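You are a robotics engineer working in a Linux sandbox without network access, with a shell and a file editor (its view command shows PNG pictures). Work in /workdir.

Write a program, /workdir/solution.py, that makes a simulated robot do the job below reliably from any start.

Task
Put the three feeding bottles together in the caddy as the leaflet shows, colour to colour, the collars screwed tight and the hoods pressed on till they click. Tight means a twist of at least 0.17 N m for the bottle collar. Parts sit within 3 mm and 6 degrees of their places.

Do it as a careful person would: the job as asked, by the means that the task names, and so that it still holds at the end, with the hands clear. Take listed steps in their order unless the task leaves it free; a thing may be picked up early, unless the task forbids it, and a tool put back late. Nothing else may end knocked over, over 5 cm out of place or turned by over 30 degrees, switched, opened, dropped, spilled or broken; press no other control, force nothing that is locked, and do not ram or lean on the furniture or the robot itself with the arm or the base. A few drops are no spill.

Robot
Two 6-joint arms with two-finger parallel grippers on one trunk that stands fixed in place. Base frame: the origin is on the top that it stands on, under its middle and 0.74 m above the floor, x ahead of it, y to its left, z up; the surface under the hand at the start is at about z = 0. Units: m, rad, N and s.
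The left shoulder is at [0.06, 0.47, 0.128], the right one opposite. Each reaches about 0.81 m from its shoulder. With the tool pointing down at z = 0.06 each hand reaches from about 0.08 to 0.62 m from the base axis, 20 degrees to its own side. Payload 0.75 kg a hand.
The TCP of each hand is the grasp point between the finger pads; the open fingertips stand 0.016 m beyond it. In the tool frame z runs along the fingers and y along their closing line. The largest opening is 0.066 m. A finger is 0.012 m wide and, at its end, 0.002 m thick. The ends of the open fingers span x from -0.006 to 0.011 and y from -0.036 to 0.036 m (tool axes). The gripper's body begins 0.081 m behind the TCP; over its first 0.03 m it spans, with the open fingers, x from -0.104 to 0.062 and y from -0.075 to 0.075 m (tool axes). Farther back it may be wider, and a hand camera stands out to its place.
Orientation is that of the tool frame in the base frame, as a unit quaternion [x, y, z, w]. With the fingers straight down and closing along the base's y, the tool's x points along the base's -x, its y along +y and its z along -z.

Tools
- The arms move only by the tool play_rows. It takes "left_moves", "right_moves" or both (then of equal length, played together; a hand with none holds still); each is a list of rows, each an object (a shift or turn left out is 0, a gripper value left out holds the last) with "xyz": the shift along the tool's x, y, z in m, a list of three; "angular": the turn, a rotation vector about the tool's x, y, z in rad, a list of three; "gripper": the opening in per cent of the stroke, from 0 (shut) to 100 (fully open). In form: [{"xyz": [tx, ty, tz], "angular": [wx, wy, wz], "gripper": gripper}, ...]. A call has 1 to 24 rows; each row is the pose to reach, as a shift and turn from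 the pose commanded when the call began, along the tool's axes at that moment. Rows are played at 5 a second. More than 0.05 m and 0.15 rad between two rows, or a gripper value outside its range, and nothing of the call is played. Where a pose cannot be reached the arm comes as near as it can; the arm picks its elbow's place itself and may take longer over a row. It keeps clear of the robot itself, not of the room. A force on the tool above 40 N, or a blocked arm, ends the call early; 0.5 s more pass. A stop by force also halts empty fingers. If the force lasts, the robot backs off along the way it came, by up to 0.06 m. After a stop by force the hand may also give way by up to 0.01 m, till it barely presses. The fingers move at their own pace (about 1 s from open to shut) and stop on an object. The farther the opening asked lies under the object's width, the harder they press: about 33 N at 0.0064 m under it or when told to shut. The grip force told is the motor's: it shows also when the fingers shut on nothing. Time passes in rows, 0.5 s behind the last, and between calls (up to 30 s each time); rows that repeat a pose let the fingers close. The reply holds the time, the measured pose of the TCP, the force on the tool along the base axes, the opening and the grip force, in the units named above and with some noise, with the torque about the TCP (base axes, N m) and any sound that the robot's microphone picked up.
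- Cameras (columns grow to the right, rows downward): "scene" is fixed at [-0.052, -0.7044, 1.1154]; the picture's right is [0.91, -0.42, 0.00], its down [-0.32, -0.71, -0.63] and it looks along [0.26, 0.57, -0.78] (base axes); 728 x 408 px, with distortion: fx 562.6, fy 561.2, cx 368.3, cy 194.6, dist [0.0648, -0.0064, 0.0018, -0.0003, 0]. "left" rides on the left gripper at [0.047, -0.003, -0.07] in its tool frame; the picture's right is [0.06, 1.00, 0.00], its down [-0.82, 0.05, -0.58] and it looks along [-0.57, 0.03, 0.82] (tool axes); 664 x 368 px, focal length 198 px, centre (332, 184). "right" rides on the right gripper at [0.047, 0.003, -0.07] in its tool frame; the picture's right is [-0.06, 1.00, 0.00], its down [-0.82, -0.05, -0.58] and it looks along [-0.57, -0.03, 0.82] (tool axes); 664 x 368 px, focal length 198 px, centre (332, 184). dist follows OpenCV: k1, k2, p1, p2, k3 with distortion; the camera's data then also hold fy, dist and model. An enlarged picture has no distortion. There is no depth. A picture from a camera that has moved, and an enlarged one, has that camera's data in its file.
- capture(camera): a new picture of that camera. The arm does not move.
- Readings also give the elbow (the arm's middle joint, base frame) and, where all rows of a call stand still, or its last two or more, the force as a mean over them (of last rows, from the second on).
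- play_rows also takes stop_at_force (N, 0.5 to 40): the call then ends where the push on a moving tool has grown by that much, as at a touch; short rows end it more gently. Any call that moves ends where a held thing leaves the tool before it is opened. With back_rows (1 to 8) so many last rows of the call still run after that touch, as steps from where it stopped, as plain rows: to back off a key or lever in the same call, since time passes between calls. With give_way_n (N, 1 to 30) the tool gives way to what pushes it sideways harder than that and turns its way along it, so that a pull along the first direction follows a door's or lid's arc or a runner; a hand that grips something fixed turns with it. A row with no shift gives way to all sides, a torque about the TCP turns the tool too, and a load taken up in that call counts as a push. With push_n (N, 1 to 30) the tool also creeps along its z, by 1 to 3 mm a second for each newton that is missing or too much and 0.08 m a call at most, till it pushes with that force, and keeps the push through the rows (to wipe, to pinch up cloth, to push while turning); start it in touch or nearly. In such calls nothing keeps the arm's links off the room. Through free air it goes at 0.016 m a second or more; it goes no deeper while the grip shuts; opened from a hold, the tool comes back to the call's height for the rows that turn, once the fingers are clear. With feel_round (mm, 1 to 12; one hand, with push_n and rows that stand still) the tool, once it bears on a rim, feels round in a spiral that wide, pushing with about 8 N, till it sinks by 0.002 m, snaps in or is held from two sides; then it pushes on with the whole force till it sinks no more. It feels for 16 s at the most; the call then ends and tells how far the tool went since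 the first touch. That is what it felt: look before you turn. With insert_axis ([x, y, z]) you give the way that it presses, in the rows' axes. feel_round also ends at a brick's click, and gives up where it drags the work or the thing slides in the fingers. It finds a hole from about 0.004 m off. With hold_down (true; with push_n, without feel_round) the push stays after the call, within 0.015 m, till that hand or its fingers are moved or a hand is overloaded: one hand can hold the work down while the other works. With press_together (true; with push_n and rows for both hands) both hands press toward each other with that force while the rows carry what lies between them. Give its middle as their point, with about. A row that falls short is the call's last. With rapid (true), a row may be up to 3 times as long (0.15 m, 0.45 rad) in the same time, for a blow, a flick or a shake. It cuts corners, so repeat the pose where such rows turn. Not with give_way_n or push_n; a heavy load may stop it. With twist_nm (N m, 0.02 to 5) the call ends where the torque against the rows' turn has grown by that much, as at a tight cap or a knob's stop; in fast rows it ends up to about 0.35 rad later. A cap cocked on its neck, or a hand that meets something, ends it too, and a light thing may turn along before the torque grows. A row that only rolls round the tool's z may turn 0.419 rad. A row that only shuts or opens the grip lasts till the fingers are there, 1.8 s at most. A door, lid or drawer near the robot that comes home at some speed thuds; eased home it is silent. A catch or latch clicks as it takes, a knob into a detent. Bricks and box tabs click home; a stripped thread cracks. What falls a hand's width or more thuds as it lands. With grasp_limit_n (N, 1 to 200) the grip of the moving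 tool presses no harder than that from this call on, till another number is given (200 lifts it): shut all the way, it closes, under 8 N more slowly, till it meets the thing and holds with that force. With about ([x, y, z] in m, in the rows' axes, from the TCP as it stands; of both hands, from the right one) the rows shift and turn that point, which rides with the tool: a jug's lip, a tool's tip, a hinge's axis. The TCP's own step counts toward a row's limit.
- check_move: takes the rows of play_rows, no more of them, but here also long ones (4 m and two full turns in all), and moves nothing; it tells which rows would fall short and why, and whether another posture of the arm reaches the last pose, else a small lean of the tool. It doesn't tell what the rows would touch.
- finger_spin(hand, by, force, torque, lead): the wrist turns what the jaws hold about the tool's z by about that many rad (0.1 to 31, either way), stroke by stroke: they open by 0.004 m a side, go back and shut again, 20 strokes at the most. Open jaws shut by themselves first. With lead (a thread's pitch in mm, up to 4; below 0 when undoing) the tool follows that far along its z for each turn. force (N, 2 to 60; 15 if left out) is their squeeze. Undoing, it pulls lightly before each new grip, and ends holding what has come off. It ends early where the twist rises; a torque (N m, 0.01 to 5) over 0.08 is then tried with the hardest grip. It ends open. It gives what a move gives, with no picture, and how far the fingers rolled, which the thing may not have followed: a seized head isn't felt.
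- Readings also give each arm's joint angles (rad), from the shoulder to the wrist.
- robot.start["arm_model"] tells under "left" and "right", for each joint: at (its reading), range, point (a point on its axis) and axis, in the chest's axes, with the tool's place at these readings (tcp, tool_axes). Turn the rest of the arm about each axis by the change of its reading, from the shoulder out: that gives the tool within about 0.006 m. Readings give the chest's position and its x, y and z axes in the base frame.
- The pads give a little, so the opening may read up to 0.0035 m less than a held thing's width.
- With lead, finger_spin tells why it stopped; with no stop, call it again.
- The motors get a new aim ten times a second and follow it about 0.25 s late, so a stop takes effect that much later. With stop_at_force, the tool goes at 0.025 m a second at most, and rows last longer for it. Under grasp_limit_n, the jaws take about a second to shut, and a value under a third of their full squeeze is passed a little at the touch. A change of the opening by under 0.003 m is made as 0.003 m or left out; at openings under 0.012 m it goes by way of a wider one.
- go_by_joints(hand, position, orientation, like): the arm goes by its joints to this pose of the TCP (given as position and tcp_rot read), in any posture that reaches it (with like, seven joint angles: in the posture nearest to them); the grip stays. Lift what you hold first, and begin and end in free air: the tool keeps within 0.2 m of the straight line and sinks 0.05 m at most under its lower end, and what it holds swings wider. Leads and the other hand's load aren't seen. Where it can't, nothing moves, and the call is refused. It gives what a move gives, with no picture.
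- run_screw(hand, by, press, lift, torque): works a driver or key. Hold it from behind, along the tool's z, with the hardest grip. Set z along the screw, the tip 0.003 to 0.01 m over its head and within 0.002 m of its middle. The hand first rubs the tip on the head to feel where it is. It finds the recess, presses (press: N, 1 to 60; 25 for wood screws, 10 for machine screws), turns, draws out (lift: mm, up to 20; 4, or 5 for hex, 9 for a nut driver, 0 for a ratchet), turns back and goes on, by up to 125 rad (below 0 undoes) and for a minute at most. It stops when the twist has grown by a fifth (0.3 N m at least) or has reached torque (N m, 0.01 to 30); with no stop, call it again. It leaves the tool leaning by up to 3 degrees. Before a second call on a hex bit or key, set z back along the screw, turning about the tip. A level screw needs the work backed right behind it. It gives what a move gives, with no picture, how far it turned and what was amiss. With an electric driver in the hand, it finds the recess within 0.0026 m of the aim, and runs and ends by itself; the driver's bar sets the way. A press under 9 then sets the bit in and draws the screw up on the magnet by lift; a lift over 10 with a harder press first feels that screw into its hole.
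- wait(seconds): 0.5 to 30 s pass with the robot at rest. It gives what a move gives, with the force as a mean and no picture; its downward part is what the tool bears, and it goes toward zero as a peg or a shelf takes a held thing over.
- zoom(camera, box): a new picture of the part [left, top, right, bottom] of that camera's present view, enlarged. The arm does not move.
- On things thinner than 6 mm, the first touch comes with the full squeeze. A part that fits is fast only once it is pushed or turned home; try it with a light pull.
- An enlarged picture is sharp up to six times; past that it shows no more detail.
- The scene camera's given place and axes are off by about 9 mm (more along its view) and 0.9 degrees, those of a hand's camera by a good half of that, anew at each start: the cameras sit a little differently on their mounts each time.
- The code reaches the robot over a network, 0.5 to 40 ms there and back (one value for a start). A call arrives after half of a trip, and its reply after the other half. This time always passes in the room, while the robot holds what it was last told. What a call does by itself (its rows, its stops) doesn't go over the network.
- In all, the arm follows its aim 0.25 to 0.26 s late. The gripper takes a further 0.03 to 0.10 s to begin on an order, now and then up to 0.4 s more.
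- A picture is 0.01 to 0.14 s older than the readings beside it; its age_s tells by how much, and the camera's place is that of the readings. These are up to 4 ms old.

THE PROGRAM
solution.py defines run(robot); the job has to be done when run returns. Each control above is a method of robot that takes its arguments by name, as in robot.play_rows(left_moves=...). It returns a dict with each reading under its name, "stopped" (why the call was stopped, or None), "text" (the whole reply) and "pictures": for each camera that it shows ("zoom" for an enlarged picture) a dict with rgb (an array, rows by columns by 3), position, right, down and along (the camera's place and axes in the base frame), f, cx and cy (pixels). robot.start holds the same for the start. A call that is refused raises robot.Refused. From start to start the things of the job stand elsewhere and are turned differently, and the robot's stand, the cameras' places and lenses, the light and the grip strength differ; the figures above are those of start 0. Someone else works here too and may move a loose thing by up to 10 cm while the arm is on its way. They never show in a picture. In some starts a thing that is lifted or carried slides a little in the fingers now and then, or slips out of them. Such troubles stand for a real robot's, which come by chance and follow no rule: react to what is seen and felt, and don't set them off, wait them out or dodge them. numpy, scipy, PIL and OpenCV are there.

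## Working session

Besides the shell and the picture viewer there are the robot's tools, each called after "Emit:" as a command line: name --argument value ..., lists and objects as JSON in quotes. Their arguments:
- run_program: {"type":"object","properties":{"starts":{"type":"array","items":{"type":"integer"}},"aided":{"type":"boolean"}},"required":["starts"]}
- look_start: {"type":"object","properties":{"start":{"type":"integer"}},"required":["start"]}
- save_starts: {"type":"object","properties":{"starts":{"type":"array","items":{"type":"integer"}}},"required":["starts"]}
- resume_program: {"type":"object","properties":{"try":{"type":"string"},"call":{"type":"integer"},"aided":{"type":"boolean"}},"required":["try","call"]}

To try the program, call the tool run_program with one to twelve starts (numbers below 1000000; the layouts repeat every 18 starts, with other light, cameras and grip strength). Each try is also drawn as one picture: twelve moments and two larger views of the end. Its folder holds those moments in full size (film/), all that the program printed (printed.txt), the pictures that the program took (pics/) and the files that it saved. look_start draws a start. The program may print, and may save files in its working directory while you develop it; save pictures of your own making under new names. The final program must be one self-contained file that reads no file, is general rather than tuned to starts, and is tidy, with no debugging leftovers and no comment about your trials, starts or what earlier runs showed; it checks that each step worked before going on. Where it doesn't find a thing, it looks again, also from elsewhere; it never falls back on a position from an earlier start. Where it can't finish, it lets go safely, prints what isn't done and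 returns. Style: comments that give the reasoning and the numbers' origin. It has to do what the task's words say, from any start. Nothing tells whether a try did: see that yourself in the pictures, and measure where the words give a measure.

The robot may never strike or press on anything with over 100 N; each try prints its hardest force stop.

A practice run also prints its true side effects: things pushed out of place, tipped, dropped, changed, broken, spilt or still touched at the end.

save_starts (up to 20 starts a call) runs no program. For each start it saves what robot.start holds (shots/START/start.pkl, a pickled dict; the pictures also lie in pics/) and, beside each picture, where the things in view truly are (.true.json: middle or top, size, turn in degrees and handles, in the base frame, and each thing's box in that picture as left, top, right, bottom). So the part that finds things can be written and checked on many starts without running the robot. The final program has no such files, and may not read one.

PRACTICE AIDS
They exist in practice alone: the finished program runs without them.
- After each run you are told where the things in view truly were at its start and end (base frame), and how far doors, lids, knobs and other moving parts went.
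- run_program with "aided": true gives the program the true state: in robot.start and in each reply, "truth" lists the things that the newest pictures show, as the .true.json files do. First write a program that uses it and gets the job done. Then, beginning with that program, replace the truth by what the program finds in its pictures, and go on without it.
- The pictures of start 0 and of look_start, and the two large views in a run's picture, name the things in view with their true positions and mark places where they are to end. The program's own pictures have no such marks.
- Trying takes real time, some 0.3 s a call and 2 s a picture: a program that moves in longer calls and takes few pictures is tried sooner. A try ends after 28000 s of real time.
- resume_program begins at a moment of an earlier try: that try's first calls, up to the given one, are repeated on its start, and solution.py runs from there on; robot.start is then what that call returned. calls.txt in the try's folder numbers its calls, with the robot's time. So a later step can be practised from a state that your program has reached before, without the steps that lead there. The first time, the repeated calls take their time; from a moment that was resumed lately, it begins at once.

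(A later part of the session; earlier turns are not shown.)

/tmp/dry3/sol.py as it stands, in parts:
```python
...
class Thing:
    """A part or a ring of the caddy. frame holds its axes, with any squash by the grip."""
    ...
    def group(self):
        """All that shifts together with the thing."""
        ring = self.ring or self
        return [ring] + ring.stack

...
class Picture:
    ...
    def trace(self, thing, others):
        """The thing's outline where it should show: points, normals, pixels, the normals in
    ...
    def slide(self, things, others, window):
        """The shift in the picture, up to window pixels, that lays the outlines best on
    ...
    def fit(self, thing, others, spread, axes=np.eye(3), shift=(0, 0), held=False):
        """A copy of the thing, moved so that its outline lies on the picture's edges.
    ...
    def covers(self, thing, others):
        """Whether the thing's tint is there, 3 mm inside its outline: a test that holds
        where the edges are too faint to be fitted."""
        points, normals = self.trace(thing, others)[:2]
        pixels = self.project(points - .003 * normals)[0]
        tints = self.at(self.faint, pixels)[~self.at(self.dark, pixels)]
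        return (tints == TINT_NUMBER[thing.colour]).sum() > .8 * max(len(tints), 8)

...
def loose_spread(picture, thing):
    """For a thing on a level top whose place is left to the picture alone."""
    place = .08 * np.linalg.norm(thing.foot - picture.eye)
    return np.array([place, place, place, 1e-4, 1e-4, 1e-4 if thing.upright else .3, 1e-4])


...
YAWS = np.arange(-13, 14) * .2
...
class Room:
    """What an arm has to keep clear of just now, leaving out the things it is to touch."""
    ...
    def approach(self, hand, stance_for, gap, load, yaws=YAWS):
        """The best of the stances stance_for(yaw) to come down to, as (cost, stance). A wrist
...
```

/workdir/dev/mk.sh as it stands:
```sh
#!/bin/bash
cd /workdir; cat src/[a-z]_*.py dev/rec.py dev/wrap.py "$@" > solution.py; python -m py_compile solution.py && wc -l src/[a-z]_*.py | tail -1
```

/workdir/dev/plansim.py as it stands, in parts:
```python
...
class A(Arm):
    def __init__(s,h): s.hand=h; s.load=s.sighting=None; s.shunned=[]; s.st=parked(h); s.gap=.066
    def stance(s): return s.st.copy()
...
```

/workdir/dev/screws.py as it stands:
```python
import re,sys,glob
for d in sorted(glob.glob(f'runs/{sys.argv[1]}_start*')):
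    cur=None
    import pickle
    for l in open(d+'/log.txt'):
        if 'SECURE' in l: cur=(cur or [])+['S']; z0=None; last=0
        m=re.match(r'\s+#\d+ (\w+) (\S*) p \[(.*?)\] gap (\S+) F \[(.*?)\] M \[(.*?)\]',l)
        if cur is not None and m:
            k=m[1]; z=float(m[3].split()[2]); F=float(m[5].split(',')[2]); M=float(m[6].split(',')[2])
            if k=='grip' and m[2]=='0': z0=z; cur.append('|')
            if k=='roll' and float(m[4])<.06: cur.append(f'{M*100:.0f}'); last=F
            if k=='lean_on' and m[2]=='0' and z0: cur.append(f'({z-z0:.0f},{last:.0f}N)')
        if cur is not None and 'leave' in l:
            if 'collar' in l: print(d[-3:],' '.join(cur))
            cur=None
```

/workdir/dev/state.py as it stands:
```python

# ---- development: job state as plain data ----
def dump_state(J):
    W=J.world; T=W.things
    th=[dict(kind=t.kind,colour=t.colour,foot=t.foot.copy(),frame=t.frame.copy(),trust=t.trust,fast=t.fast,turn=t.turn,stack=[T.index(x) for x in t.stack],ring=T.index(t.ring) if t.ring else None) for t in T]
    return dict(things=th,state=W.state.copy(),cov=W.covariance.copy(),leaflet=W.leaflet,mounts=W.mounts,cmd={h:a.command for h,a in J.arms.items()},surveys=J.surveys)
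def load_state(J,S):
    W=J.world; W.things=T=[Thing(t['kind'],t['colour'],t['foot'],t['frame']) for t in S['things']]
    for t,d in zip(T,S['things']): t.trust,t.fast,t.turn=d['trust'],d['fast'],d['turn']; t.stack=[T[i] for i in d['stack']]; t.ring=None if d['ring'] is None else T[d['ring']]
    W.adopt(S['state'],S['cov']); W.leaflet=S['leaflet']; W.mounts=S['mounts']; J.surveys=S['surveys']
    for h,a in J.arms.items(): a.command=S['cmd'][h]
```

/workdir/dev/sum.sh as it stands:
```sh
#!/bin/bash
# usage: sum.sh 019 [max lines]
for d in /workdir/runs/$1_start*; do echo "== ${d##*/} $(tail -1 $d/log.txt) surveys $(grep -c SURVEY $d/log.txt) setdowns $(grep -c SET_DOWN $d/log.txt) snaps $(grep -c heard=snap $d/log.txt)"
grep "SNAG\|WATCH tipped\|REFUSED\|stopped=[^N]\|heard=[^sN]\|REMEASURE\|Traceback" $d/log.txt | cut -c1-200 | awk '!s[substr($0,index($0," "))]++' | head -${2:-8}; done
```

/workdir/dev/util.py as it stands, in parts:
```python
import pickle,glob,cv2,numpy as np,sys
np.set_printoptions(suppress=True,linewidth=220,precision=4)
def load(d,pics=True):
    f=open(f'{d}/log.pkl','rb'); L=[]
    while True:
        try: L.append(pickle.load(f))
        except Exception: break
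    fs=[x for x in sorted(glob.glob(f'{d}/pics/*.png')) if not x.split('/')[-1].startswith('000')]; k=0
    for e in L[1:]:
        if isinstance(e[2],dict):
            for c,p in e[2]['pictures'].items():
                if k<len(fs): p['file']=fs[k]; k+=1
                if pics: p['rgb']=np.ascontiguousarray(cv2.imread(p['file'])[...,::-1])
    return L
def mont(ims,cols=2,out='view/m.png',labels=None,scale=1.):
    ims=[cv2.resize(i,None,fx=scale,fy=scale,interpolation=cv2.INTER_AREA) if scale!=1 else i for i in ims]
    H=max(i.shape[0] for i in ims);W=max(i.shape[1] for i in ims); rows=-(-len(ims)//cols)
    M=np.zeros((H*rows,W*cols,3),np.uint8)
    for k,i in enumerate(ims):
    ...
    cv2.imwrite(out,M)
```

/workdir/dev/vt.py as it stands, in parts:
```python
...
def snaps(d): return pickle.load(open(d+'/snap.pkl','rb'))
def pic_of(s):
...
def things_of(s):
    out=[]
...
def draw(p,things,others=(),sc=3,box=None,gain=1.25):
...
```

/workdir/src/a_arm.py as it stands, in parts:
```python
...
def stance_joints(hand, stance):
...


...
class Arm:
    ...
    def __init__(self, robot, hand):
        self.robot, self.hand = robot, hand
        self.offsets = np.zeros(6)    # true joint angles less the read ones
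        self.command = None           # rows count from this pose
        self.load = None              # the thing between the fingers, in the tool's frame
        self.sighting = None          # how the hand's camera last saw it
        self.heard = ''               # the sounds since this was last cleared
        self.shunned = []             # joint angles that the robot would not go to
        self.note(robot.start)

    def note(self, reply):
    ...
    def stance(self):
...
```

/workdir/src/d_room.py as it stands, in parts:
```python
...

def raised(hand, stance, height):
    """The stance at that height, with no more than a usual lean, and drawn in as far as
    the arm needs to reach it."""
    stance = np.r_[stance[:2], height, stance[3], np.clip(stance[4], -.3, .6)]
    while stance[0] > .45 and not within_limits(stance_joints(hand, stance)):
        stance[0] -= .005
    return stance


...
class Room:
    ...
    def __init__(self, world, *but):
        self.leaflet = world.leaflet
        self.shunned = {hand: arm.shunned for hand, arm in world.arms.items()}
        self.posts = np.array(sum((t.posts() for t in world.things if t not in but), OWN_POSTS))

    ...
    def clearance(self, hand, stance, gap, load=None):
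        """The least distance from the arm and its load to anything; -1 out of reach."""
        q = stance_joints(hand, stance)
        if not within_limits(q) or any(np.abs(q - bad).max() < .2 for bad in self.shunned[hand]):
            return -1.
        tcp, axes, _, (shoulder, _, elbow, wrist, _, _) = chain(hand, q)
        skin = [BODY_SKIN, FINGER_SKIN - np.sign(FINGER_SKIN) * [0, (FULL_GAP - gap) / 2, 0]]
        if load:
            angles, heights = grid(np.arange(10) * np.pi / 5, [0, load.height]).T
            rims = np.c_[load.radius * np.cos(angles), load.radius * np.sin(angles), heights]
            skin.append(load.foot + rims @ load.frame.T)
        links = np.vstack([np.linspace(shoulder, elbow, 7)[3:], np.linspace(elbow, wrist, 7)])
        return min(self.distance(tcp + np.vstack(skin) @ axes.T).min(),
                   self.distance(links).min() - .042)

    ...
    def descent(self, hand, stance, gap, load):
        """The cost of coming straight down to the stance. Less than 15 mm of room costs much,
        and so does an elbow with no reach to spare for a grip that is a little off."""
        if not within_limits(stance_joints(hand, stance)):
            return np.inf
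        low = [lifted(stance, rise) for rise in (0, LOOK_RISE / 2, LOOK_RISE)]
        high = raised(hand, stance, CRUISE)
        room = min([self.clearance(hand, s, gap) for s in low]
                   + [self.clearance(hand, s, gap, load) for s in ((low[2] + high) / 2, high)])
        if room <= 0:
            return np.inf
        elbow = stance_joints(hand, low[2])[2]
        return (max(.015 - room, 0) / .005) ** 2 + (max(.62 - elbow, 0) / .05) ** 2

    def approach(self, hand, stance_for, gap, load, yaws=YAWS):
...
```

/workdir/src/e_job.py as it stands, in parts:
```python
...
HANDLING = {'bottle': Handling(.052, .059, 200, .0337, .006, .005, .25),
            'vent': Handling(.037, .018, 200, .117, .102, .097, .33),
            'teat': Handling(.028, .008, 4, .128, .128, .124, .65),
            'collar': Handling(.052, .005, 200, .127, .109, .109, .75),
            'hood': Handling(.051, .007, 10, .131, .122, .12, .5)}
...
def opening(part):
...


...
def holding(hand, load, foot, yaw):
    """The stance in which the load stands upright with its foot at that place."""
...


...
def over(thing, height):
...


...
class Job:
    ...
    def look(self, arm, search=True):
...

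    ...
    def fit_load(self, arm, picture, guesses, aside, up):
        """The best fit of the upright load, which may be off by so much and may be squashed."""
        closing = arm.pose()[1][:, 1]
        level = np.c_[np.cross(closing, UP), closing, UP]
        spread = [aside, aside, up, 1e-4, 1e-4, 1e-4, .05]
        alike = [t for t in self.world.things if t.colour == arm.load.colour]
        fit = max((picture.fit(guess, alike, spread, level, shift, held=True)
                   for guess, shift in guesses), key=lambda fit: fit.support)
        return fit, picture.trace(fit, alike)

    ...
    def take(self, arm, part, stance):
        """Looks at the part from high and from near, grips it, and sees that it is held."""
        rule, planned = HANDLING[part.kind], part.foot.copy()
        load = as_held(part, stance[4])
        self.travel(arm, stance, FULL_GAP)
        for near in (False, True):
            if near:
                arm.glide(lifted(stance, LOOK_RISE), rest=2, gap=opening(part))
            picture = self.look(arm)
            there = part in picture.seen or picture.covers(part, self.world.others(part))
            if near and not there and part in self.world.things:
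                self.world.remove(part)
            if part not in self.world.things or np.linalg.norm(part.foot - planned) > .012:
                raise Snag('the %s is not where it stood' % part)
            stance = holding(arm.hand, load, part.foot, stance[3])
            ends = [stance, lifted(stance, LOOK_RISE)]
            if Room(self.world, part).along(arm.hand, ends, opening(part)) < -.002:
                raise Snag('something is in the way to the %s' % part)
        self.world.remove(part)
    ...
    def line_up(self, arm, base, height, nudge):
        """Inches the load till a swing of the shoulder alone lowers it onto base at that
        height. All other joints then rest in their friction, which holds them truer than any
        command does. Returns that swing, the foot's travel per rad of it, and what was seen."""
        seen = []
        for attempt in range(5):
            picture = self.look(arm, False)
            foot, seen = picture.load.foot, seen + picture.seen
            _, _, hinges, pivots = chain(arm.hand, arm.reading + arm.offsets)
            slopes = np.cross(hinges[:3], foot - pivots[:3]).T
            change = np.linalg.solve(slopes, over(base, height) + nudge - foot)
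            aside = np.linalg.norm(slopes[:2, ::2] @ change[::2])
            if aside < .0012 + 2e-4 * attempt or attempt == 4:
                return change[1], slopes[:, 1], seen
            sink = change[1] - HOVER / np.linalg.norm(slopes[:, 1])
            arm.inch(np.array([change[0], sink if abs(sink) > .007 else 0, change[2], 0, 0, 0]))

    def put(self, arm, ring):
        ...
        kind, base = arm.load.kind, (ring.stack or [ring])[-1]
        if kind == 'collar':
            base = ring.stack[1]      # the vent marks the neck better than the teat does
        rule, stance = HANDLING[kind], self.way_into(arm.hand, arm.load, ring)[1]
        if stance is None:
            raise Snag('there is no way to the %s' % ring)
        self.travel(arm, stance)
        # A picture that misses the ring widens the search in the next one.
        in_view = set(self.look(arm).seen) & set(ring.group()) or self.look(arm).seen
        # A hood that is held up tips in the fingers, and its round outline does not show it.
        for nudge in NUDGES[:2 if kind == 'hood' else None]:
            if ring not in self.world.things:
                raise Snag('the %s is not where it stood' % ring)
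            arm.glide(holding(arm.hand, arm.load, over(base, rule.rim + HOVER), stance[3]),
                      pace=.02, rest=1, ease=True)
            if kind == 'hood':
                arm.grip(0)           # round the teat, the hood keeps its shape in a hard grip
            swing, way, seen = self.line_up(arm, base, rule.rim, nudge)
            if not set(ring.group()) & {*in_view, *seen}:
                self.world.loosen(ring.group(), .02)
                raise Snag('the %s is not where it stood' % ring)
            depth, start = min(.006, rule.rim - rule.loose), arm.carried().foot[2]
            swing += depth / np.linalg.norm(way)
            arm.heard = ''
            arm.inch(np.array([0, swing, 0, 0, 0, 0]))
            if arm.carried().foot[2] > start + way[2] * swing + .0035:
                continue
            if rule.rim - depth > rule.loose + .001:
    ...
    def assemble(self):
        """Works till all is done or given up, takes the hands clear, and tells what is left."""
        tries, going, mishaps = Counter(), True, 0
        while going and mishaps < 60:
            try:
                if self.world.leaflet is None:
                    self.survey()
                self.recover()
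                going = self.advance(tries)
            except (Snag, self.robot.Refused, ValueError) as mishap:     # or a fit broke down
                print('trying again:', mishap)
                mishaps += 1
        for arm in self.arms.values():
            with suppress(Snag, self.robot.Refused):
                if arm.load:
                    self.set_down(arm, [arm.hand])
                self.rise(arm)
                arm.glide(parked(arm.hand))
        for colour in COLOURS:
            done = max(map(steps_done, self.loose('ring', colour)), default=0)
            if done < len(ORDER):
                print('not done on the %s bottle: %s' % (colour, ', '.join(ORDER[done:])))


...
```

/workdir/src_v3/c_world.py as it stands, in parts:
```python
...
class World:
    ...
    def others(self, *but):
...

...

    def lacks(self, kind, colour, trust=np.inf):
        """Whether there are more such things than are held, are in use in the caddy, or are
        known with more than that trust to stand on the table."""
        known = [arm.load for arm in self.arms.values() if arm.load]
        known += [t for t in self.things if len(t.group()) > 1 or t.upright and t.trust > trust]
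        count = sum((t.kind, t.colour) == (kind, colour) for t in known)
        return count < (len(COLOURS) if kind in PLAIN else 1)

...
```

```bash
cd /workdir && grep -n -A9 "PUT" runs/024_start59/log.txt | cut -c1-190 | sed -n 1,34p; python dev/snap.py runs/024_start59 2>&1 | tail -1; sed -n '20,$p' dev/vt.py; cat > /tmp/t.py <<'E'
exec(open('/workdir/dev/vt.py').read())
S=snaps('runs/024_start59'); ims=[]
for s in S:
    if not s['load'] or s['load'][1]!='orange' or s['n']>125: continue
    p=pic_of(s); T=things_of(s); L=Thing(*s['load']); ring=[t for t in T if str(t)=='orange ring'][0]
    oth=[t for t in T if t is not ring]+[L]
    sh=p.slide([ring],oth,4); f=p.fit(ring,oth,loose_spread(p,ring),shift=sh)
    print(s['n'],ring.was_seen,'shown %.2f support %.2f count %d'%(f.shown,f.support,f.count),sh,((f.foot-ring.foot)*1e3).round(1),'covers',p.covers(ring,oth))
    if s['n'] in (90,93): ims.append(draw(p,[ring],oth,5)[:650,1200:2100])
cv2.imwrite('/workdir/view/s59b.png',np.hstack(ims))
E
python /tmp/t.py
```

```text
28:#41 t=73.2 PUT left green ring[0.310 -0.038 0.000]
29-  #44 look z=0.225 seen 5/17 gap 0.0506 load [19.7 0.6 74.5] tilt [0.1 0.3] z=149.0 off [-1.2 1.8] ring seen TRUE off [-0 3] TRUE z=150 tilt 1 err [-0 1 -1]
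30-  #46 look z=0.121 seen 2/17 gap 0.0506 load [19.7 0.7 75.0] tilt [-0.0 0.3] z=42.6 off [-1.1 -0.1] ring unseen TRUE off [-1 1] TRUE z=45 tilt 1 err [1 1 -2]
31-  #47 inch [1.8 0.0 -7.1] got [0 0 -7 2 0 1] z=45.7
32-  #48 look z=0.123 seen 2/17 gap 0.0506 load [19.7 0.7 75.2] tilt [-0.3 0.6] z=45.4 off [0.8 -1.9] ring unseen TRUE off [-0 0] TRUE z=47 tilt 1 err [2 -0 -2]
33-  #49 inch [0.0 30.0 0.0] got [2 31 -5 0 7 0] z=29.4
34-  #50 release at [311.3 -37.5 6.3]
35-  #51 grip 0.066 p [311.0 -38.1 83.5] gap 0.0655 F [0.7, -1.6, -1.8] M [-0.15, 0.04, 0.01]
36-  #53 look z=0.226 seen 8/18 | ring T[309 -39 0] y172 t0 e[1 1 0] | bottle T[309 -38 5] y123 t0 e[0 1 0]
37-  #53 leave green bottle fast=True aside [-0.7 0.6] turn 0.0
--
44:#61 t=104.2 PUT left orange ring[0.216 -0.025 0.000]
45-  #65 look z=0.226 seen 5/17 gap 0.0508 load [19.1 1.2 73.5] tilt [-0.1 0.1] z=150.2 off [-0.1 0.5] ring unseen TRUE off [0 1] TRUE z=152 tilt 1 err [1 0 -2]
46-  #66 look z=0.226 seen 5/17 gap 0.0508 load [19.1 1.2 73.5] tilt [-0.1 0.1] z=150.2 off [-0.1 0.4] ring unseen TRUE off [0 1] TRUE z=152 tilt 1 err [1 0 -2]
47-  #68 look z=0.119 seen 5/17 gap 0.0508 load [19.2 1.2 73.6] tilt [-0.2 0.3] z=43.6 off [0.8 -0.9] ring unseen TRUE off [0 -1] TRUE z=44 tilt 1 err [2 1 -0]
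48-#68 SNAG in put: the orange ring is not where it stood
49-#69 t=118.8 SET_DOWN left ['left']
50-  #70 way_down upright lean 0.25 -> [0.298 -0.509 0.075 0.000 0.255] at [320 325 75]
51-  #72 look z=0.225 seen 7/17
52-  #77 release at [321.7 326.2 -0.3]
53-  #78 grip 0.066 p [321.0 324.9 75.8] gap 0.0657 F [-3.3, 1.1, -0.5] M [0.01, -0.03, -0.02]
--
61:#87 t=146.3 PUT left orange ring[0.216 -0.024 0.000]
62-  #90 look z=0.225 seen 5/17 gap 0.0506 load [17.3 0.9 73.7] tilt [0.0 0.1] z=149.0 off [-0.4 1.5] ring unseen TRUE off [0 3] TRUE z=151 tilt 0 err [1 0 -2]
63-  #91 look z=0.225 seen 5/17 gap 0.0506 load [17.3 0.9 73.7] tilt [0.0 0.1] z=149.2 off [-0.4 1.3] ring unseen TRUE off [0 3] TRUE z=151 tilt 0 err [1 -0 -2]
64-  #93 look z=0.119 seen 6/17 gap 0.0506 load [17.3 0.9 73.8] tilt [0.0 0.3] z=43.6 off [0.6 -0.1] ring unseen TRUE off [1 1] TRUE z=45 tilt 0 err [1 1 -1]
65-  #94 inch [-1.0 7.1 -4.7] got [0 2 0 0 -2 0] z=41.8
66-  #95 look z=0.118 seen 6/17 gap 0.0506 load [17.3 0.9 73.8] tilt [-0.0 0.3] z=42.6 off [0.8 -0.8] ring unseen TRUE off [1 1] TRUE z=44 tilt 0 err [1 -0 -1]
67-#95 SNAG in put: the orange ring is not where it stood
68-#96 t=160.3 SET_DOWN left ['left']
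69-  #97 way_down upright lean 0.25 -> [0.298 -0.509 0.075 0.000 0.253] at [320 325 75]
70-  #99 look z=0.225 seen 7/17
--
80:#114 t=187.6 PUT left orange ring[0.216 -0.024 0.000]
runs/024_start59 57
            if f: cv2.circle(im,tuple(np.rint((a+n*o+.5)*sc-.5).astype(int).tolist()),1,(0,255,255),-1)
    if box is not None: im=im[max(box[1],0)*sc:box[3]*sc,max(box[0],0)*sc:box[2]*sc]
    return im
61 False shown 0.00 support 0.00 count 0 [0 0] [0. 0. 0.] covers False
65 False shown 0.46 support 0.95 count 58 [0 1] [ 1.3 -1.2 -5.3] covers True
66 False shown 0.48 support 0.95 count 60 [0 0] [ 1.4 -1.1 -5.2] covers True
68 False shown 0.51 support 0.83 count 58 [2 0] [ 0.8 -0.8 -7.2] covers True
72 True shown 1.00 support 0.98 count 94 [0 0] [0.1 0.7 0.6] covers True
87 False shown 0.00 support 0.00 count 0 [0 0] [0. 0. 0.] covers False
90 False shown 0.57 support 0.92 count 69 [0 2] [ 0.7 -1.9 -4.7] covers True
91 False shown 0.56 support 0.95 count 70 [0 2] [ 0.7 -1.9 -5. ] covers True
93 False shown 0.48 support 0.89 count 57 [0 0] [ 0.4 -1.6 -6.8] covers True
95 False shown 0.49 support 0.85 count 55 [0 0] [ 0.4 -1.8 -6.8] covers True
99 True shown 1.00 support 0.98 count 93 [0 0] [0.1 0.9 0.9] covers True
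114 False shown 0.00 support 0.00 count 0 [0 0] [0. 0. 0.] covers False
117 False shown 0.55 support 0.96 count 70 [0 2] [ 0.7 -2.2 -5.3] covers True
118 False shown 0.55 support 0.94 count 68 [-1  2] [ 0.7 -2.2 -5.4] covers True
120 False shown 0.43 support 0.88 count 51 [1 1] [ 0.5 -1.6 -6. ] covers True
122 False shown 0.50 support 0.79 count 54 [0 0] [ 0.5 -1.9 -8.2] covers True
```

View /workdir/view/s59b.png

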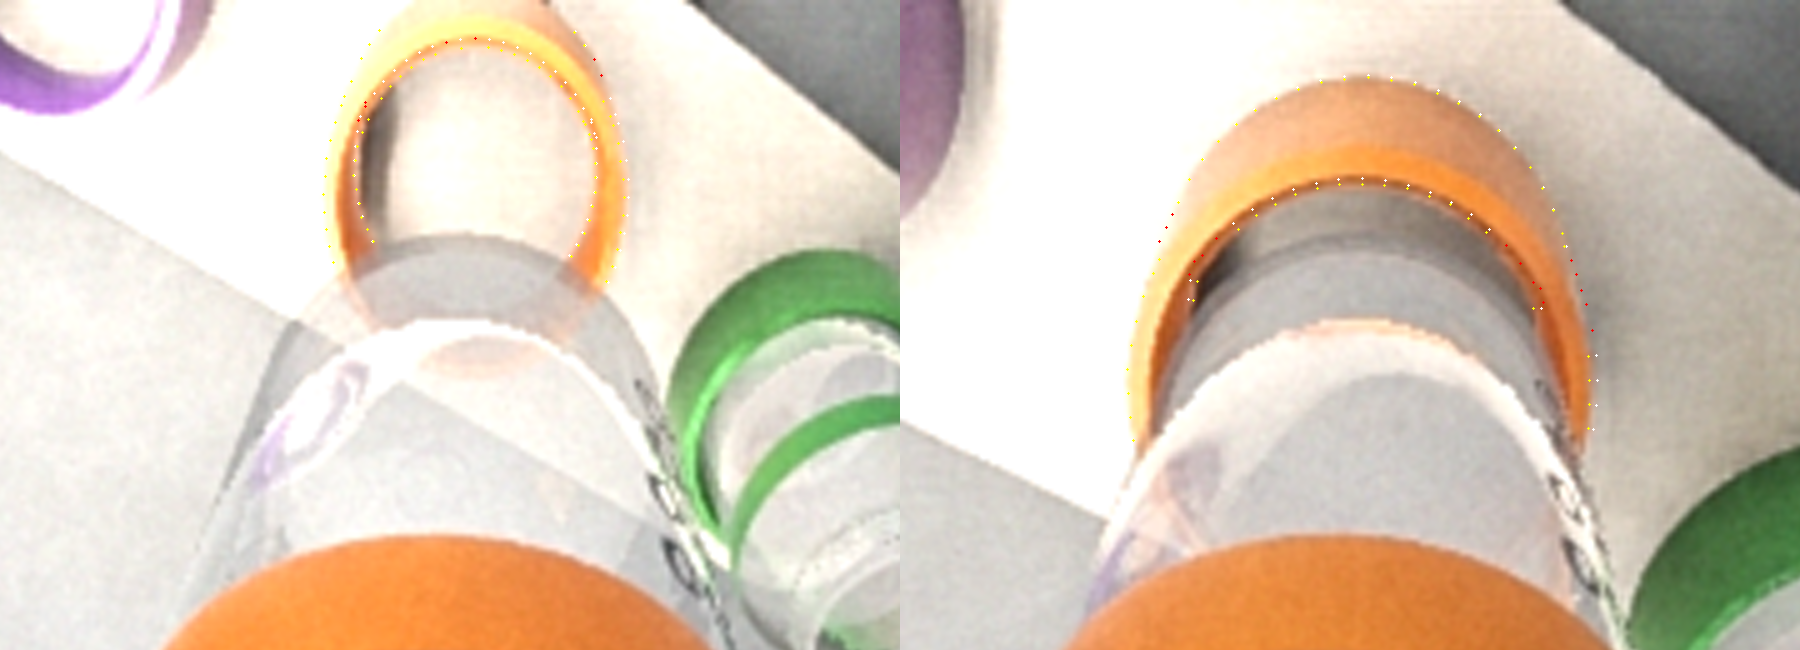

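```bash
cd /workdir && cp -r src src_v4 && python - <<'E'
def sub(p,*pairs):
    s=open(p).read()
    for old,new in pairs:
        assert s.count(old)==1,(p,old,s.count(old)); s=s.replace(old,new)
    open(p,'w').write(s)
sub('src/a_arm.py',
('''        self.shunned = []             # joint angles that the robot would not go to
''','''        self.shunned = []             # joint angles that the robot would not go to
        self.failed = []              # joint angles at which a step went wrong
'''))
sub('src/c_world.py',
('''    def lacks(self, kind, colour, trust=np.inf):
''','''    def shows(self, picture, things):
        """Whether one of the things is where it is believed to be: by its outline or, where
        gloss has washed that out, by its tint."""
        return any(t in picture.seen or picture.covers(t, self.others(t)) for t in things)

    def lacks(self, kind, colour, trust=np.inf):
'''))
sub('src/d_room.py',
('''def raised(hand, stance, height):
''','''def alike(q, postures):
    """How many of the postures are much the same as q."""
    return sum(np.abs(q - posture).max() < .2 for posture in postures)


def raised(hand, stance, height):
'''),
('''        self.leaflet = world.leaflet
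        self.shunned = {hand: arm.shunned for hand, arm in world.arms.items()}
''','''        self.leaflet, self.arms = world.leaflet, world.arms
'''),
('''any(np.abs(q - bad).max() < .2 for bad in self.shunned[hand]):''','''alike(q, self.arms[hand].shunned):'''),
('''        """The cost of coming straight down to the stance. Less than 15 mm of room costs much,
        and so does an elbow with no reach to spare for a grip that is a little off."""
''','''        """The cost of coming straight down to the stance. Less than 15 mm of room costs much,
        and so does an elbow with no reach to spare for a grip that is a little off. A posture
        that has failed costs too, so that the next go sees things from another side."""
'''),
('''        return (max(.015 - room, 0) / .005) ** 2 + (max(.62 - elbow, 0) / .05) ** 2
''','''        return ((max(.015 - room, 0) / .005) ** 2 + (max(.62 - elbow, 0) / .05) ** 2
                + alike(stance_joints(hand, low[1]), self.arms[hand].failed))
'''))
sub('src/e_job.py',
('''        alike = [t for t in self.world.things if t.colour == arm.load.colour]
        fit = max((picture.fit(guess, alike, spread, level, shift, held=True)
''','''        behind = [t for t in self.world.things if t.colour == arm.load.colour]
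        fit = max((picture.fit(guess, behind, spread, level, shift, held=True)
'''),
('''picture.trace(fit, alike)''','''picture.trace(fit, behind)'''),
('''            picture = self.look(arm)
            there = part in picture.seen or picture.covers(part, self.world.others(part))
''','''            there = self.world.shows(self.look(arm), [part])
'''),
('''        command does. Returns that swing, the foot's travel per rad of it, and what was seen."""
        seen = []
''','''        command does. Returns that swing, the foot's travel per rad of it, and whether the
        base or anything that is one with it has shown."""
        shown = False
'''),
('''            foot, seen = picture.load.foot, seen + picture.seen
''','''            foot, shown = picture.load.foot, shown or self.world.shows(picture, base.group())
'''),
('''                return change[1], slopes[:, 1], seen
''','''                return change[1], slopes[:, 1], shown
'''),
('''        in_view = set(self.look(arm).seen) & set(ring.group()) or self.look(arm).seen
''','''        in_view = any(self.world.shows(self.look(arm), ring.group()) for _ in range(2))
'''),
('''            swing, way, seen = self.line_up(arm, base, rule.rim, nudge)
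            if not set(ring.group()) & {*in_view, *seen}:
''','''            swing, way, shown = self.line_up(arm, base, rule.rim, nudge)
            if not (in_view or shown):
'''),
('''                mishaps += 1
''','''                mishaps += 1
                for arm in self.arms.values():
                    arm.failed.append(arm.reading + arm.offsets)
'''))
E
sed -i 's/s.shunned=\[\];/s.shunned=[]; s.failed=[]; s.reading=s.offsets=np.zeros(6);/' dev/plansim.py; grep -n "shunned" dev/*.py | cut -c1-150; dev/mk.sh; python dev/dry.py 3 2>&1 | tail -5
```

```text
dev/plansim.py:23:    def __init__(s,h): s.hand=h; s.load=s.sighting=None; s.shunned=[]; s.failed=[]; s.reading=s.offsets=np.zeros(6); s.st=parked(h);
 1722 total
t 657 calls 350 pics 124 cpu 94
green ring ['green bottle[-1.  1.  5.]', 'teat[ -1.   1. 124.]', 'vent[-1.  1. 97.]', 'green collar[ -4.   6. 105.]', 'green hood[-11.  11. 120.]']
orange ring ['vent[-1.  1. 97.]', 'orange bottle[-1.  1.  5.]', 'teat[ -1.   1. 124.]', 'orange collar[ -3.   6. 105.]', 'orange hood[ -8.  12. 120.]']
purple ring ['purple bottle[-1.  1.  5.]', 'vent[-1.  1. 97.]', 'teat[ -1.   1. 124.]', 'purple collar[ -1.   6. 105.]', 'purple hood[ -4.   0. 120.]']
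```

```bash
cd /workdir && cat > dev/yawdrill.py <<'E'

def _wi(self, hand, load, ring):
    yaws = YAWS if ring.colour == 'orange' else YAWS[np.abs(YAWS) > (.3 if ring.colour == 'green' else .7)]
    foot = over(ring, HANDLING[load.kind].loose)
    return Room(self.world, ring, *ring.stack).approach(hand, lambda yaw: holding(hand, load, foot, yaw), opening(load), load, yaws)
Job.way_into = _wi
E
dev/mk.sh dev/yawdrill.py
```

```text
 1722 total
```

Emit:
run_program --starts '[59,71,72,73,74,75]' --aided true

```text
start 59: the program ran to its end; ended at 735 s after 457 calls; force stops 0; side effects: none; picture: runs/025_start59/film.png
truly, at the start (base frame, m): bottle caddy middle [0.215, -0.027, 0.017], turned 172.0 degrees; vented feeding bottle middle [0.511, 0.327, 0.056], turned 169.0 degrees; bottle vent middle [0.493, 0.194, 0.016], turned -171.0 degrees; bottle teat middle [0.388, 0.226, 0.019], turned -27.0 degrees; vented feeding bottle middle [0.335, 0.49, 0.056], turned -151.0 degrees; bottle vent middle [0.155, 0.267, 0.016], turned 125.0 degrees; bottle teat middle [0.259, 0.142, 0.019], turned -73.0 degrees; vented feeding bottle middle [0.157, 0.093, 0.056], turned -134.0 degrees; bottle vent middle [0.427, 0.397, 0.016], turned -30.0 degrees; bottle teat middle [0.543, 0.014, 0.019], turned 132.0 degrees; bottle collar middle [0.214, -0.203, 0.013], turned -148.0 degrees; bottle hood middle [0.306, -0.186, 0.025], turned 10.0 degrees; bottle collar middle [0.429, -0.325, 0.013], turned -94.0 degrees; bottle hood middle [0.674, -0.264, 0.025], turned -176.0 degrees; bottle collar middle [0.431, -0.1, 0.013], turned -129.0 degrees; bottle hood middle [0.46, 0.043, 0.025], turned -42.0 degrees
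truly, at the end (base frame, m): bottle caddy middle [0.215, -0.027, 0.017], turned 172.0 degrees; vented feeding bottle middle [0.309, -0.041, 0.061], turned 61.0 degrees; bottle vent middle [0.309, -0.042, 0.113], turned 127.0 degrees; bottle teat middle [0.121, -0.014, 0.143], turned -150.0 degrees; vented feeding bottle middle [0.216, -0.028, 0.061], turned 80.0 degrees; bottle vent middle [0.216, -0.028, 0.113], turned 65.0 degrees; bottle teat middle [0.216, -0.028, 0.143], turned -142.0 degrees; vented feeding bottle middle [0.122, -0.014, 0.061], turned -94.0 degrees; bottle vent middle [0.122, -0.014, 0.113], turned 180.0 degrees; bottle teat middle [0.309, -0.042, 0.143], turned 125.0 degrees; bottle collar middle [0.309, -0.041, 0.118], turned 16.0 degrees; bottle hood middle [0.309, -0.041, 0.145], turned -2.0 degrees; bottle collar middle [0.216, -0.028, 0.118], turned 85.0 degrees; bottle hood middle [0.216, -0.028, 0.145], turned -123.0 degrees; bottle collar middle [0.122, -0.014, 0.118], turned -26.0 degrees; bottle hood middle [0.122, -0.014, 0.145], turned -123.0 degrees
trying again: the fingers did not get the vent

start 71: the program ran to its end; ended at 837 s after 498 calls; force stops 0; side effects: none; picture: runs/025_start71/film.png
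truly, at the start (base frame, m): bottle caddy middle [0.319, 0.044, 0.017], turned -89.0 degrees; vented feeding bottle middle [0.254, 0.399, 0.056], turned -29.0 degrees; bottle vent middle [0.466, 0.314, 0.016], turned 106.0 degrees; bottle teat middle [0.417, -0.044, 0.019], turned 161.0 degrees; vented feeding bottle middle [0.295, 0.28, 0.056], turned -90.0 degrees; bottle vent middle [0.22, 0.208, 0.016], turned 125.0 degrees; bottle teat middle [0.468, 0.105, 0.019], turned 4.0 degrees; vented feeding bottle middle [0.545, 0.184, 0.056], turned 74.0 degrees; bottle vent middle [0.425, 0.186, 0.016], turned -9.0 degrees; bottle collar middle [0.376, -0.173, 0.013], turned -71.0 degrees; bottle hood middle [0.548, -0.125, 0.025], turned 22.0 degrees; bottle collar middle [0.214, -0.186, 0.013], turned 88.0 degrees; bottle hood middle [0.596, -0.284, 0.025], turned -90.0 degrees; bottle collar middle [0.427, 0.034, 0.013], turned -16.0 degrees; bottle hood middle [0.541, 0.028, 0.025], turned 56.0 degrees; bottle leaflet middle [0.709, 0.081, 0.133], turned -89.0 degrees
truly, at the end (base frame, m): bottle caddy middle [0.318, 0.044, 0.017], turned -89.0 degrees; vented feeding bottle middle [0.316, 0.14, 0.061], turned -125.0 degrees; bottle vent middle [0.316, 0.14, 0.113], turned 10.0 degrees; bottle teat middle [0.321, -0.05, 0.143], turned 8.0 degrees; vented feeding bottle middle [0.318, 0.044, 0.061], turned -146.0 degrees; bottle teat middle [0.316, 0.139, 0.143], turned -69.0 degrees; vented feeding bottle middle [0.32, -0.051, 0.061], turned 64.0 degrees; bottle teat middle [0.318, 0.044, 0.143], turned -170.0 degrees; bottle collar middle [0.316, 0.14, 0.118], turned 123.0 degrees; bottle hood middle [0.316, 0.14, 0.145], turned 89.0 degrees; bottle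 collar middle [0.318, 0.044, 0.118], turned -137.0 degrees; bottle hood middle [0.318, 0.044, 0.145], turned -46.0 degrees; bottle collar middle [0.32, -0.051, 0.118], turned -140.0 degrees; bottle hood middle [0.32, -0.051, 0.145], turned 81.0 degrees

start 72: the program ran to its end; ended at 859 s after 526 calls; force stops 0; side effects: none; picture: runs/025_start72/film.png
truly, at the start (base frame, m): bottle caddy middle [0.355, 0.124, 0.017], turned -91.0 degrees; vented feeding bottle middle [0.299, 0.473, 0.056], turned 53.0 degrees; bottle vent middle [0.303, 0.569, 0.016], turned -146.0 degrees; bottle teat middle [0.259, 0.317, 0.019], turned 61.0 degrees; vented feeding bottle middle [0.132, 0.209, 0.056], turned -174.0 degrees; bottle vent middle [0.533, 0.414, 0.016], turned 44.0 degrees; bottle teat middle [0.45, 0.142, 0.019], turned 94.0 degrees; vented feeding bottle middle [0.233, 0.213, 0.056], turned 45.0 degrees; bottle vent middle [0.475, 0.33, 0.016], turned 27.0 degrees; bottle teat middle [0.441, -0.225, 0.019], turned -172.0 degrees; bottle collar middle [0.23, 0.004, 0.013], turned 131.0 degrees; bottle hood middle [0.529, 0.072, 0.025], turned -20.0 degrees; bottle collar middle [0.535, -0.15, 0.013], turned 141.0 degrees; bottle hood middle [0.341, -0.204, 0.025], turned 63.0 degrees; bottle collar middle [0.511, -0.242, 0.013], turned 114.0 degrees; bottle hood middle [0.356, -0.328, 0.025], turned -66.0 degrees
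truly, at the end (base frame, m): bottle caddy middle [0.356, 0.124, 0.017], turned -91.0 degrees; vented feeding bottle middle [0.359, 0.22, 0.061], turned -50.0 degrees; bottle vent middle [0.359, 0.22, 0.113], turned 88.0 degrees; bottle teat middle [0.359, 0.22, 0.143], turned -1.0 degrees; vented feeding bottle middle [0.356, 0.125, 0.061], turned 174.0 degrees; bottle vent middle [0.356, 0.124, 0.113], turned -35.0 degrees; bottle teat middle [0.356, 0.124, 0.143], turned 26.0 degrees; vented feeding bottle middle [0.354, 0.029, 0.061], turned 49.0 degrees; bottle vent middle [0.354, 0.029, 0.113], turned -96.0 degrees; bottle teat middle [0.354, 0.029, 0.143], turned 110.0 degrees; bottle collar middle [0.359, 0.22, 0.118], turned -83.0 degrees; bottle hood middle [0.359, 0.22, 0.145], turned -43.0 degrees; bottle collar middle [0.356, 0.125, 0.118], turned 35.0 degrees; bottle hood middle [0.356, 0.125, 0.145], turned 131.0 degrees; bottle collar middle [0.354, 0.029, 0.118], turned -30.0 degrees; bottle hood middle [0.354, 0.029, 0.145], turned -57.0 degrees
trying again: the fingers did not get the teat

start 73: the program ran to its end; ended at 826 s after 512 calls; force stops 0; side effects: none; picture: runs/025_start73/film.png
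truly, at the start (base frame, m): bottle caddy middle [0.321, 0.029, 0.017], turned -98.0 degrees; vented feeding bottle middle [0.557, 0.274, 0.056], turned 179.0 degrees; bottle vent middle [0.454, 0.395, 0.016], turned 130.0 degrees; bottle teat middle [0.45, 0.043, 0.019], turned 149.0 degrees; vented feeding bottle middle [0.201, 0.272, 0.056], turned -23.0 degrees; bottle vent middle [0.128, 0.343, 0.016], turned 91.0 degrees; bottle teat middle [0.225, -0.216, 0.019], turned -6.0 degrees; vented feeding bottle middle [0.146, 0.061, 0.056], turned 89.0 degrees; bottle vent middle [0.401, 0.221, 0.016], turned -44.0 degrees; bottle teat middle [0.213, -0.141, 0.019], turned 18.0 degrees; bottle collar middle [0.129, -0.246, 0.013], turned 33.0 degrees; bottle hood middle [0.366, -0.172, 0.025], turned 62.0 degrees; bottle collar middle [0.471, -0.091, 0.013], turned -153.0 degrees; bottle hood middle [0.48, -0.373, 0.025], turned -2.0 degrees; bottle collar middle [0.454, -0.262, 0.013], turned 93.0 degrees; bottle hood middle [0.311, -0.328, 0.025], turned 121.0 degrees
truly, at the end (base frame, m): bottle caddy middle [0.32, 0.029, 0.017], turned -98.0 degrees; vented feeding bottle middle [0.332, 0.123, 0.061], turned 99.0 degrees; bottle vent middle [0.332, 0.123, 0.113], turned 41.0 degrees; bottle teat middle [0.332, 0.124, 0.143], turned 108.0 degrees; vented feeding bottle middle [0.32, 0.029, 0.061], turned -70.0 degrees; bottle vent middle [0.32, 0.029, 0.113], turned 49.0 degrees; bottle teat middle [0.307, -0.066, 0.143], turned -84.0 degrees; vented feeding bottle middle [0.307, -0.065, 0.061], turned 112.0 degrees; bottle vent middle [0.307, -0.066, 0.113], turned -157.0 degrees; bottle teat middle [0.32, 0.029, 0.143], turned -39.0 degrees; bottle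 collar middle [0.332, 0.123, 0.118], turned -146.0 degrees; bottle hood middle [0.332, 0.123, 0.145], turned 115.0 degrees; bottle collar middle [0.32, 0.029, 0.118], turned -6.0 degrees; bottle hood middle [0.32, 0.029, 0.145], turned 47.0 degrees; bottle collar middle [0.307, -0.065, 0.118], turned -138.0 degrees; bottle hood middle [0.307, -0.065, 0.145], turned 105.0 degrees
trying again: the fingers did not get the vent

start 74: the program ran to its end; ended at 832 s after 507 calls; force stops 0; side effects: none; picture: runs/025_start74/film.png
truly, at the start (base frame, m): bottle caddy middle [0.244, -0.027, 0.017], turned -82.0 degrees; vented feeding bottle middle [0.44, 0.489, 0.056], turned 92.0 degrees; bottle vent middle [0.202, 0.315, 0.016], turned 62.0 degrees; bottle teat middle [0.442, -0.138, 0.019], turned 178.0 degrees; vented feeding bottle middle [0.447, 0.142, 0.056], turned -101.0 degrees; bottle vent middle [0.359, 0.26, 0.016], turned -118.0 degrees; bottle teat middle [0.512, 0.241, 0.019], turned 16.0 degrees; vented feeding bottle middle [0.377, 0.363, 0.056], turned 126.0 degrees; bottle vent middle [0.226, 0.431, 0.016], turned -121.0 degrees; bottle teat middle [0.223, 0.208, 0.019], turned 156.0 degrees; bottle collar middle [0.447, -0.038, 0.013], turned 117.0 degrees; bottle hood middle [0.306, 0.186, 0.025], turned 171.0 degrees; bottle collar middle [0.316, -0.263, 0.013], turned -127.0 degrees; bottle hood middle [0.471, -0.297, 0.025], turned 136.0 degrees; bottle collar middle [0.508, 0.06, 0.013], turned -171.0 degrees; bottle hood middle [0.542, -0.134, 0.025], turned 96.0 degrees
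truly, at the end (base frame, m): bottle caddy middle [0.242, -0.026, 0.017], turned -83.0 degrees; vented feeding bottle middle [0.23, 0.069, 0.061], turned -37.0 degrees; bottle vent middle [0.242, -0.025, 0.113], turned -4.0 degrees; bottle teat middle [0.254, -0.121, 0.143], turned 112.0 degrees; vented feeding bottle middle [0.243, -0.025, 0.061], turned -174.0 degrees; bottle vent middle [0.254, -0.12, 0.113], turned 143.0 degrees; bottle teat middle [0.23, 0.069, 0.143], turned -81.0 degrees; vented feeding bottle middle [0.254, -0.12, 0.061], turned 11.0 degrees; bottle vent middle [0.229, 0.069, 0.113], turned 128.0 degrees; bottle teat middle [0.242, -0.025, 0.143], turned 102.0 degrees; bottle collar middle [0.23, 0.069, 0.118], turned -120.0 degrees; bottle hood middle [0.23, 0.069, 0.145], turned 130.0 degrees; bottle collar middle [0.243, -0.025, 0.118], turned 43.0 degrees; bottle hood middle [0.243, -0.025, 0.145], turned -179.0 degrees; bottle collar middle [0.254, -0.12, 0.118], turned -65.0 degrees; bottle hood middle [0.254, -0.12, 0.145], turned 76.0 degrees

start 75: the program ran to its end; ended at 804 s after 500 calls; force stops 0; side effects: none; picture: runs/025_start75/film.png
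truly, at the start (base frame, m): bottle caddy middle [0.335, 0.119, 0.017], turned -92.0 degrees; vented feeding bottle middle [0.462, 0.265, 0.056], turned -21.0 degrees; bottle vent middle [0.317, 0.334, 0.016], turned 54.0 degrees; bottle teat middle [0.522, 0.379, 0.019], turned 7.0 degrees; vented feeding bottle middle [0.343, 0.5, 0.056], turned -119.0 degrees; bottle vent middle [0.268, 0.614, 0.016], turned 112.0 degrees; bottle teat middle [0.209, 0.146, 0.019], turned -78.0 degrees; vented feeding bottle middle [0.48, 0.124, 0.056], turned 163.0 degrees; bottle vent middle [0.165, 0.243, 0.016], turned 80.0 degrees; bottle teat middle [0.432, -0.125, 0.019], turned 67.0 degrees; bottle collar middle [0.226, -0.109, 0.013], turned 19.0 degrees; bottle hood middle [0.475, -0.008, 0.025], turned 31.0 degrees; bottle collar middle [0.575, -0.265, 0.013], turned 73.0 degrees; bottle hood middle [0.254, -0.319, 0.025], turned -97.0 degrees; bottle collar middle [0.281, -0.213, 0.013], turned -134.0 degrees; bottle hood middle [0.529, -0.129, 0.025], turned 4.0 degrees
truly, at the end (base frame, m): bottle caddy middle [0.335, 0.122, 0.017], turned -93.0 degrees; vented feeding bottle middle [0.339, 0.217, 0.061], turned -162.0 degrees; bottle vent middle [0.334, 0.123, 0.113], turned -6.0 degrees; bottle teat middle [0.339, 0.218, 0.143], turned -151.0 degrees; vented feeding bottle middle [0.334, 0.122, 0.061], turned 144.0 degrees; bottle vent middle [0.339, 0.218, 0.113], turned -91.0 degrees; bottle teat middle [0.334, 0.123, 0.143], turned -104.0 degrees; vented feeding bottle middle [0.33, 0.027, 0.061], turned 153.0 degrees; bottle vent middle [0.329, 0.027, 0.113], turned 9.0 degrees; bottle teat middle [0.329, 0.027, 0.143], turned 9.0 degrees; bottle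 collar middle [0.339, 0.217, 0.118], turned 107.0 degrees; bottle hood middle [0.339, 0.217, 0.145], turned 15.0 degrees; bottle collar middle [0.334, 0.122, 0.118], turned -44.0 degrees; bottle hood middle [0.334, 0.122, 0.145], turned -25.0 degrees; bottle collar middle [0.33, 0.027, 0.118], turned -4.0 degrees; bottle hood middle [0.33, 0.027, 0.145], turned -17.0 degrees
```

```bash
cd /workdir && dev/sum.sh 025 4; python dev/screws.py 025 | tail -20; ls view | tr '\n' ' ' | cut -c1-1500
```

```text
== 025_start59 END 457 calls 734.5 s; real 1275 cpu 85 surveys 1 setdowns 0 snaps 3
#121 SNAG in take: the fingers did not get the vent
== 025_start71 END 498 calls 836.9 s; real 1346 cpu 101 surveys 1 setdowns 2 snaps 3
== 025_start72 END 526 calls 858.5 s; real 1498 cpu 100 surveys 1 setdowns 2 snaps 3
#188 SNAG in take: the fingers did not get the teat
== 025_start73 END 512 calls 825.8 s; real 1429 cpu 101 surveys 1 setdowns 2 snaps 3
#108 SNAG in take: the fingers did not get the vent
== 025_start74 END 507 calls 832.2 s; real 1344 cpu 96 surveys 1 setdowns 2 snaps 3
== 025_start75 END 500 calls 803.9 s; real 1407 cpu 91 surveys 1 setdowns 2 snaps 3
t59 S 6 0 7 5 5 5 10 42 35 38 41
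t59 S 6 4 5 6 4 4 4 37 41 38 44
t59 S 6 10 8 4 5 7 4 36 38 32 40
t71 S 3 7 7 5 4 4 2 34 35 35 38
t71 S 8 5 4 5 6 8 3 34 33 34 36
t71 S 9 3 7 9 10 6 8 33 38 44 39
t72 S 6 8 7 7 6 2 0 35 33 35 44
t72 S 9 7 3 6 5 4 7 30 38 41 43
t72 S 5 8 8 3 10 4 7 37 26 38 37
t73 S 4 3 7 5 0 0 1 35 33 37 42
t73 S 5 6 8 4 7 4 8 30 17 34 32
t73 S 1 8 7 3 10 5 8 41 40 33 45
t74 S 9 4 5 4 8 7 6 39 33 33 35
t74 S 6 3 6 4 1 6 7 27 28 32 35
t74 S 8 0 7 11 11 3 9 31 39 41 46
t75 S 4 10 7 7 7 4 6 32 33 32 31
t75 S 2 6 -1 0 -2 0 7 11 32 38 38 45
t75 S 2 8 -1 2 5 5 3 30 28 29 42
a.png layouts.png m.png s59.png s59b.png scenes0.png scenes1.png scenes2.png 
```

```bash
cd /workdir && ls runs | cut -d_ -f1 | uniq | tr '\n' ' '; ls runs/00[1-3]*/pics | grep -i zoom | head; for f in runs/00[1-3]*/pics/*zoom*.png; do python -c "
import cv2,sys; im=cv2.imread('$f'); print('$f',im.shape,im.mean().round())"; done | head -20
```

```text
002 003 004 005 006 007 008 009 010 011 012 013 014 015 016 017 018 019 020 021 022 023 024 025 001_zoom.json
001_zoom.png
002_zoom.json
002_zoom.png
003_zoom.json
003_zoom.png
004_zoom.json
004_zoom.png
005_zoom.json
005_zoom.png
runs/002_start0/pics/001_zoom.png (409, 728, 3) 85.0
runs/002_start0/pics/002_zoom.png (409, 728, 3) 92.0
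runs/002_start0/pics/003_zoom.png (409, 728, 3) 102.0
runs/002_start0/pics/004_zoom.png (409, 728, 3) 88.0
runs/002_start0/pics/005_zoom.png (409, 728, 3) 106.0
runs/002_start0/pics/006_zoom.png (409, 728, 3) 92.0
runs/002_start0/pics/007_zoom.png (409, 728, 3) 91.0
runs/002_start0/pics/008_zoom.png (409, 728, 3) 90.0
runs/002_start0/pics/009_zoom.png (409, 728, 3) 73.0
runs/002_start0/pics/010_zoom.png (368, 664, 3) 91.0
runs/002_start0/pics/011_zoom.png (368, 664, 3) 111.0
runs/003_start0/pics/041_zoom.png (368, 664, 3) 72.0
runs/003_start0/pics/048_zoom.png (368, 664, 3) 93.0
runs/003_start0/pics/055_zoom.png (368, 664, 3) 74.0
runs/003_start0/pics/061_zoom.png (368, 664, 3) 62.0
runs/003_start0/pics/068_zoom.png (368, 664, 3) 81.0
```

```bash
cd /workdir && python - <<'E'
import cv2,numpy as np
ims=[cv2.imread(f'runs/002_start0/pics/00{n}_zoom.png') for n in (1,2,3,5)]
cv2.imwrite('view/leaf.png',np.clip(np.vstack([np.hstack(ims[:2]),np.hstack(ims[2:])])*1.5,0,255).astype(np.uint8))
E
```

```text
(no output)
```

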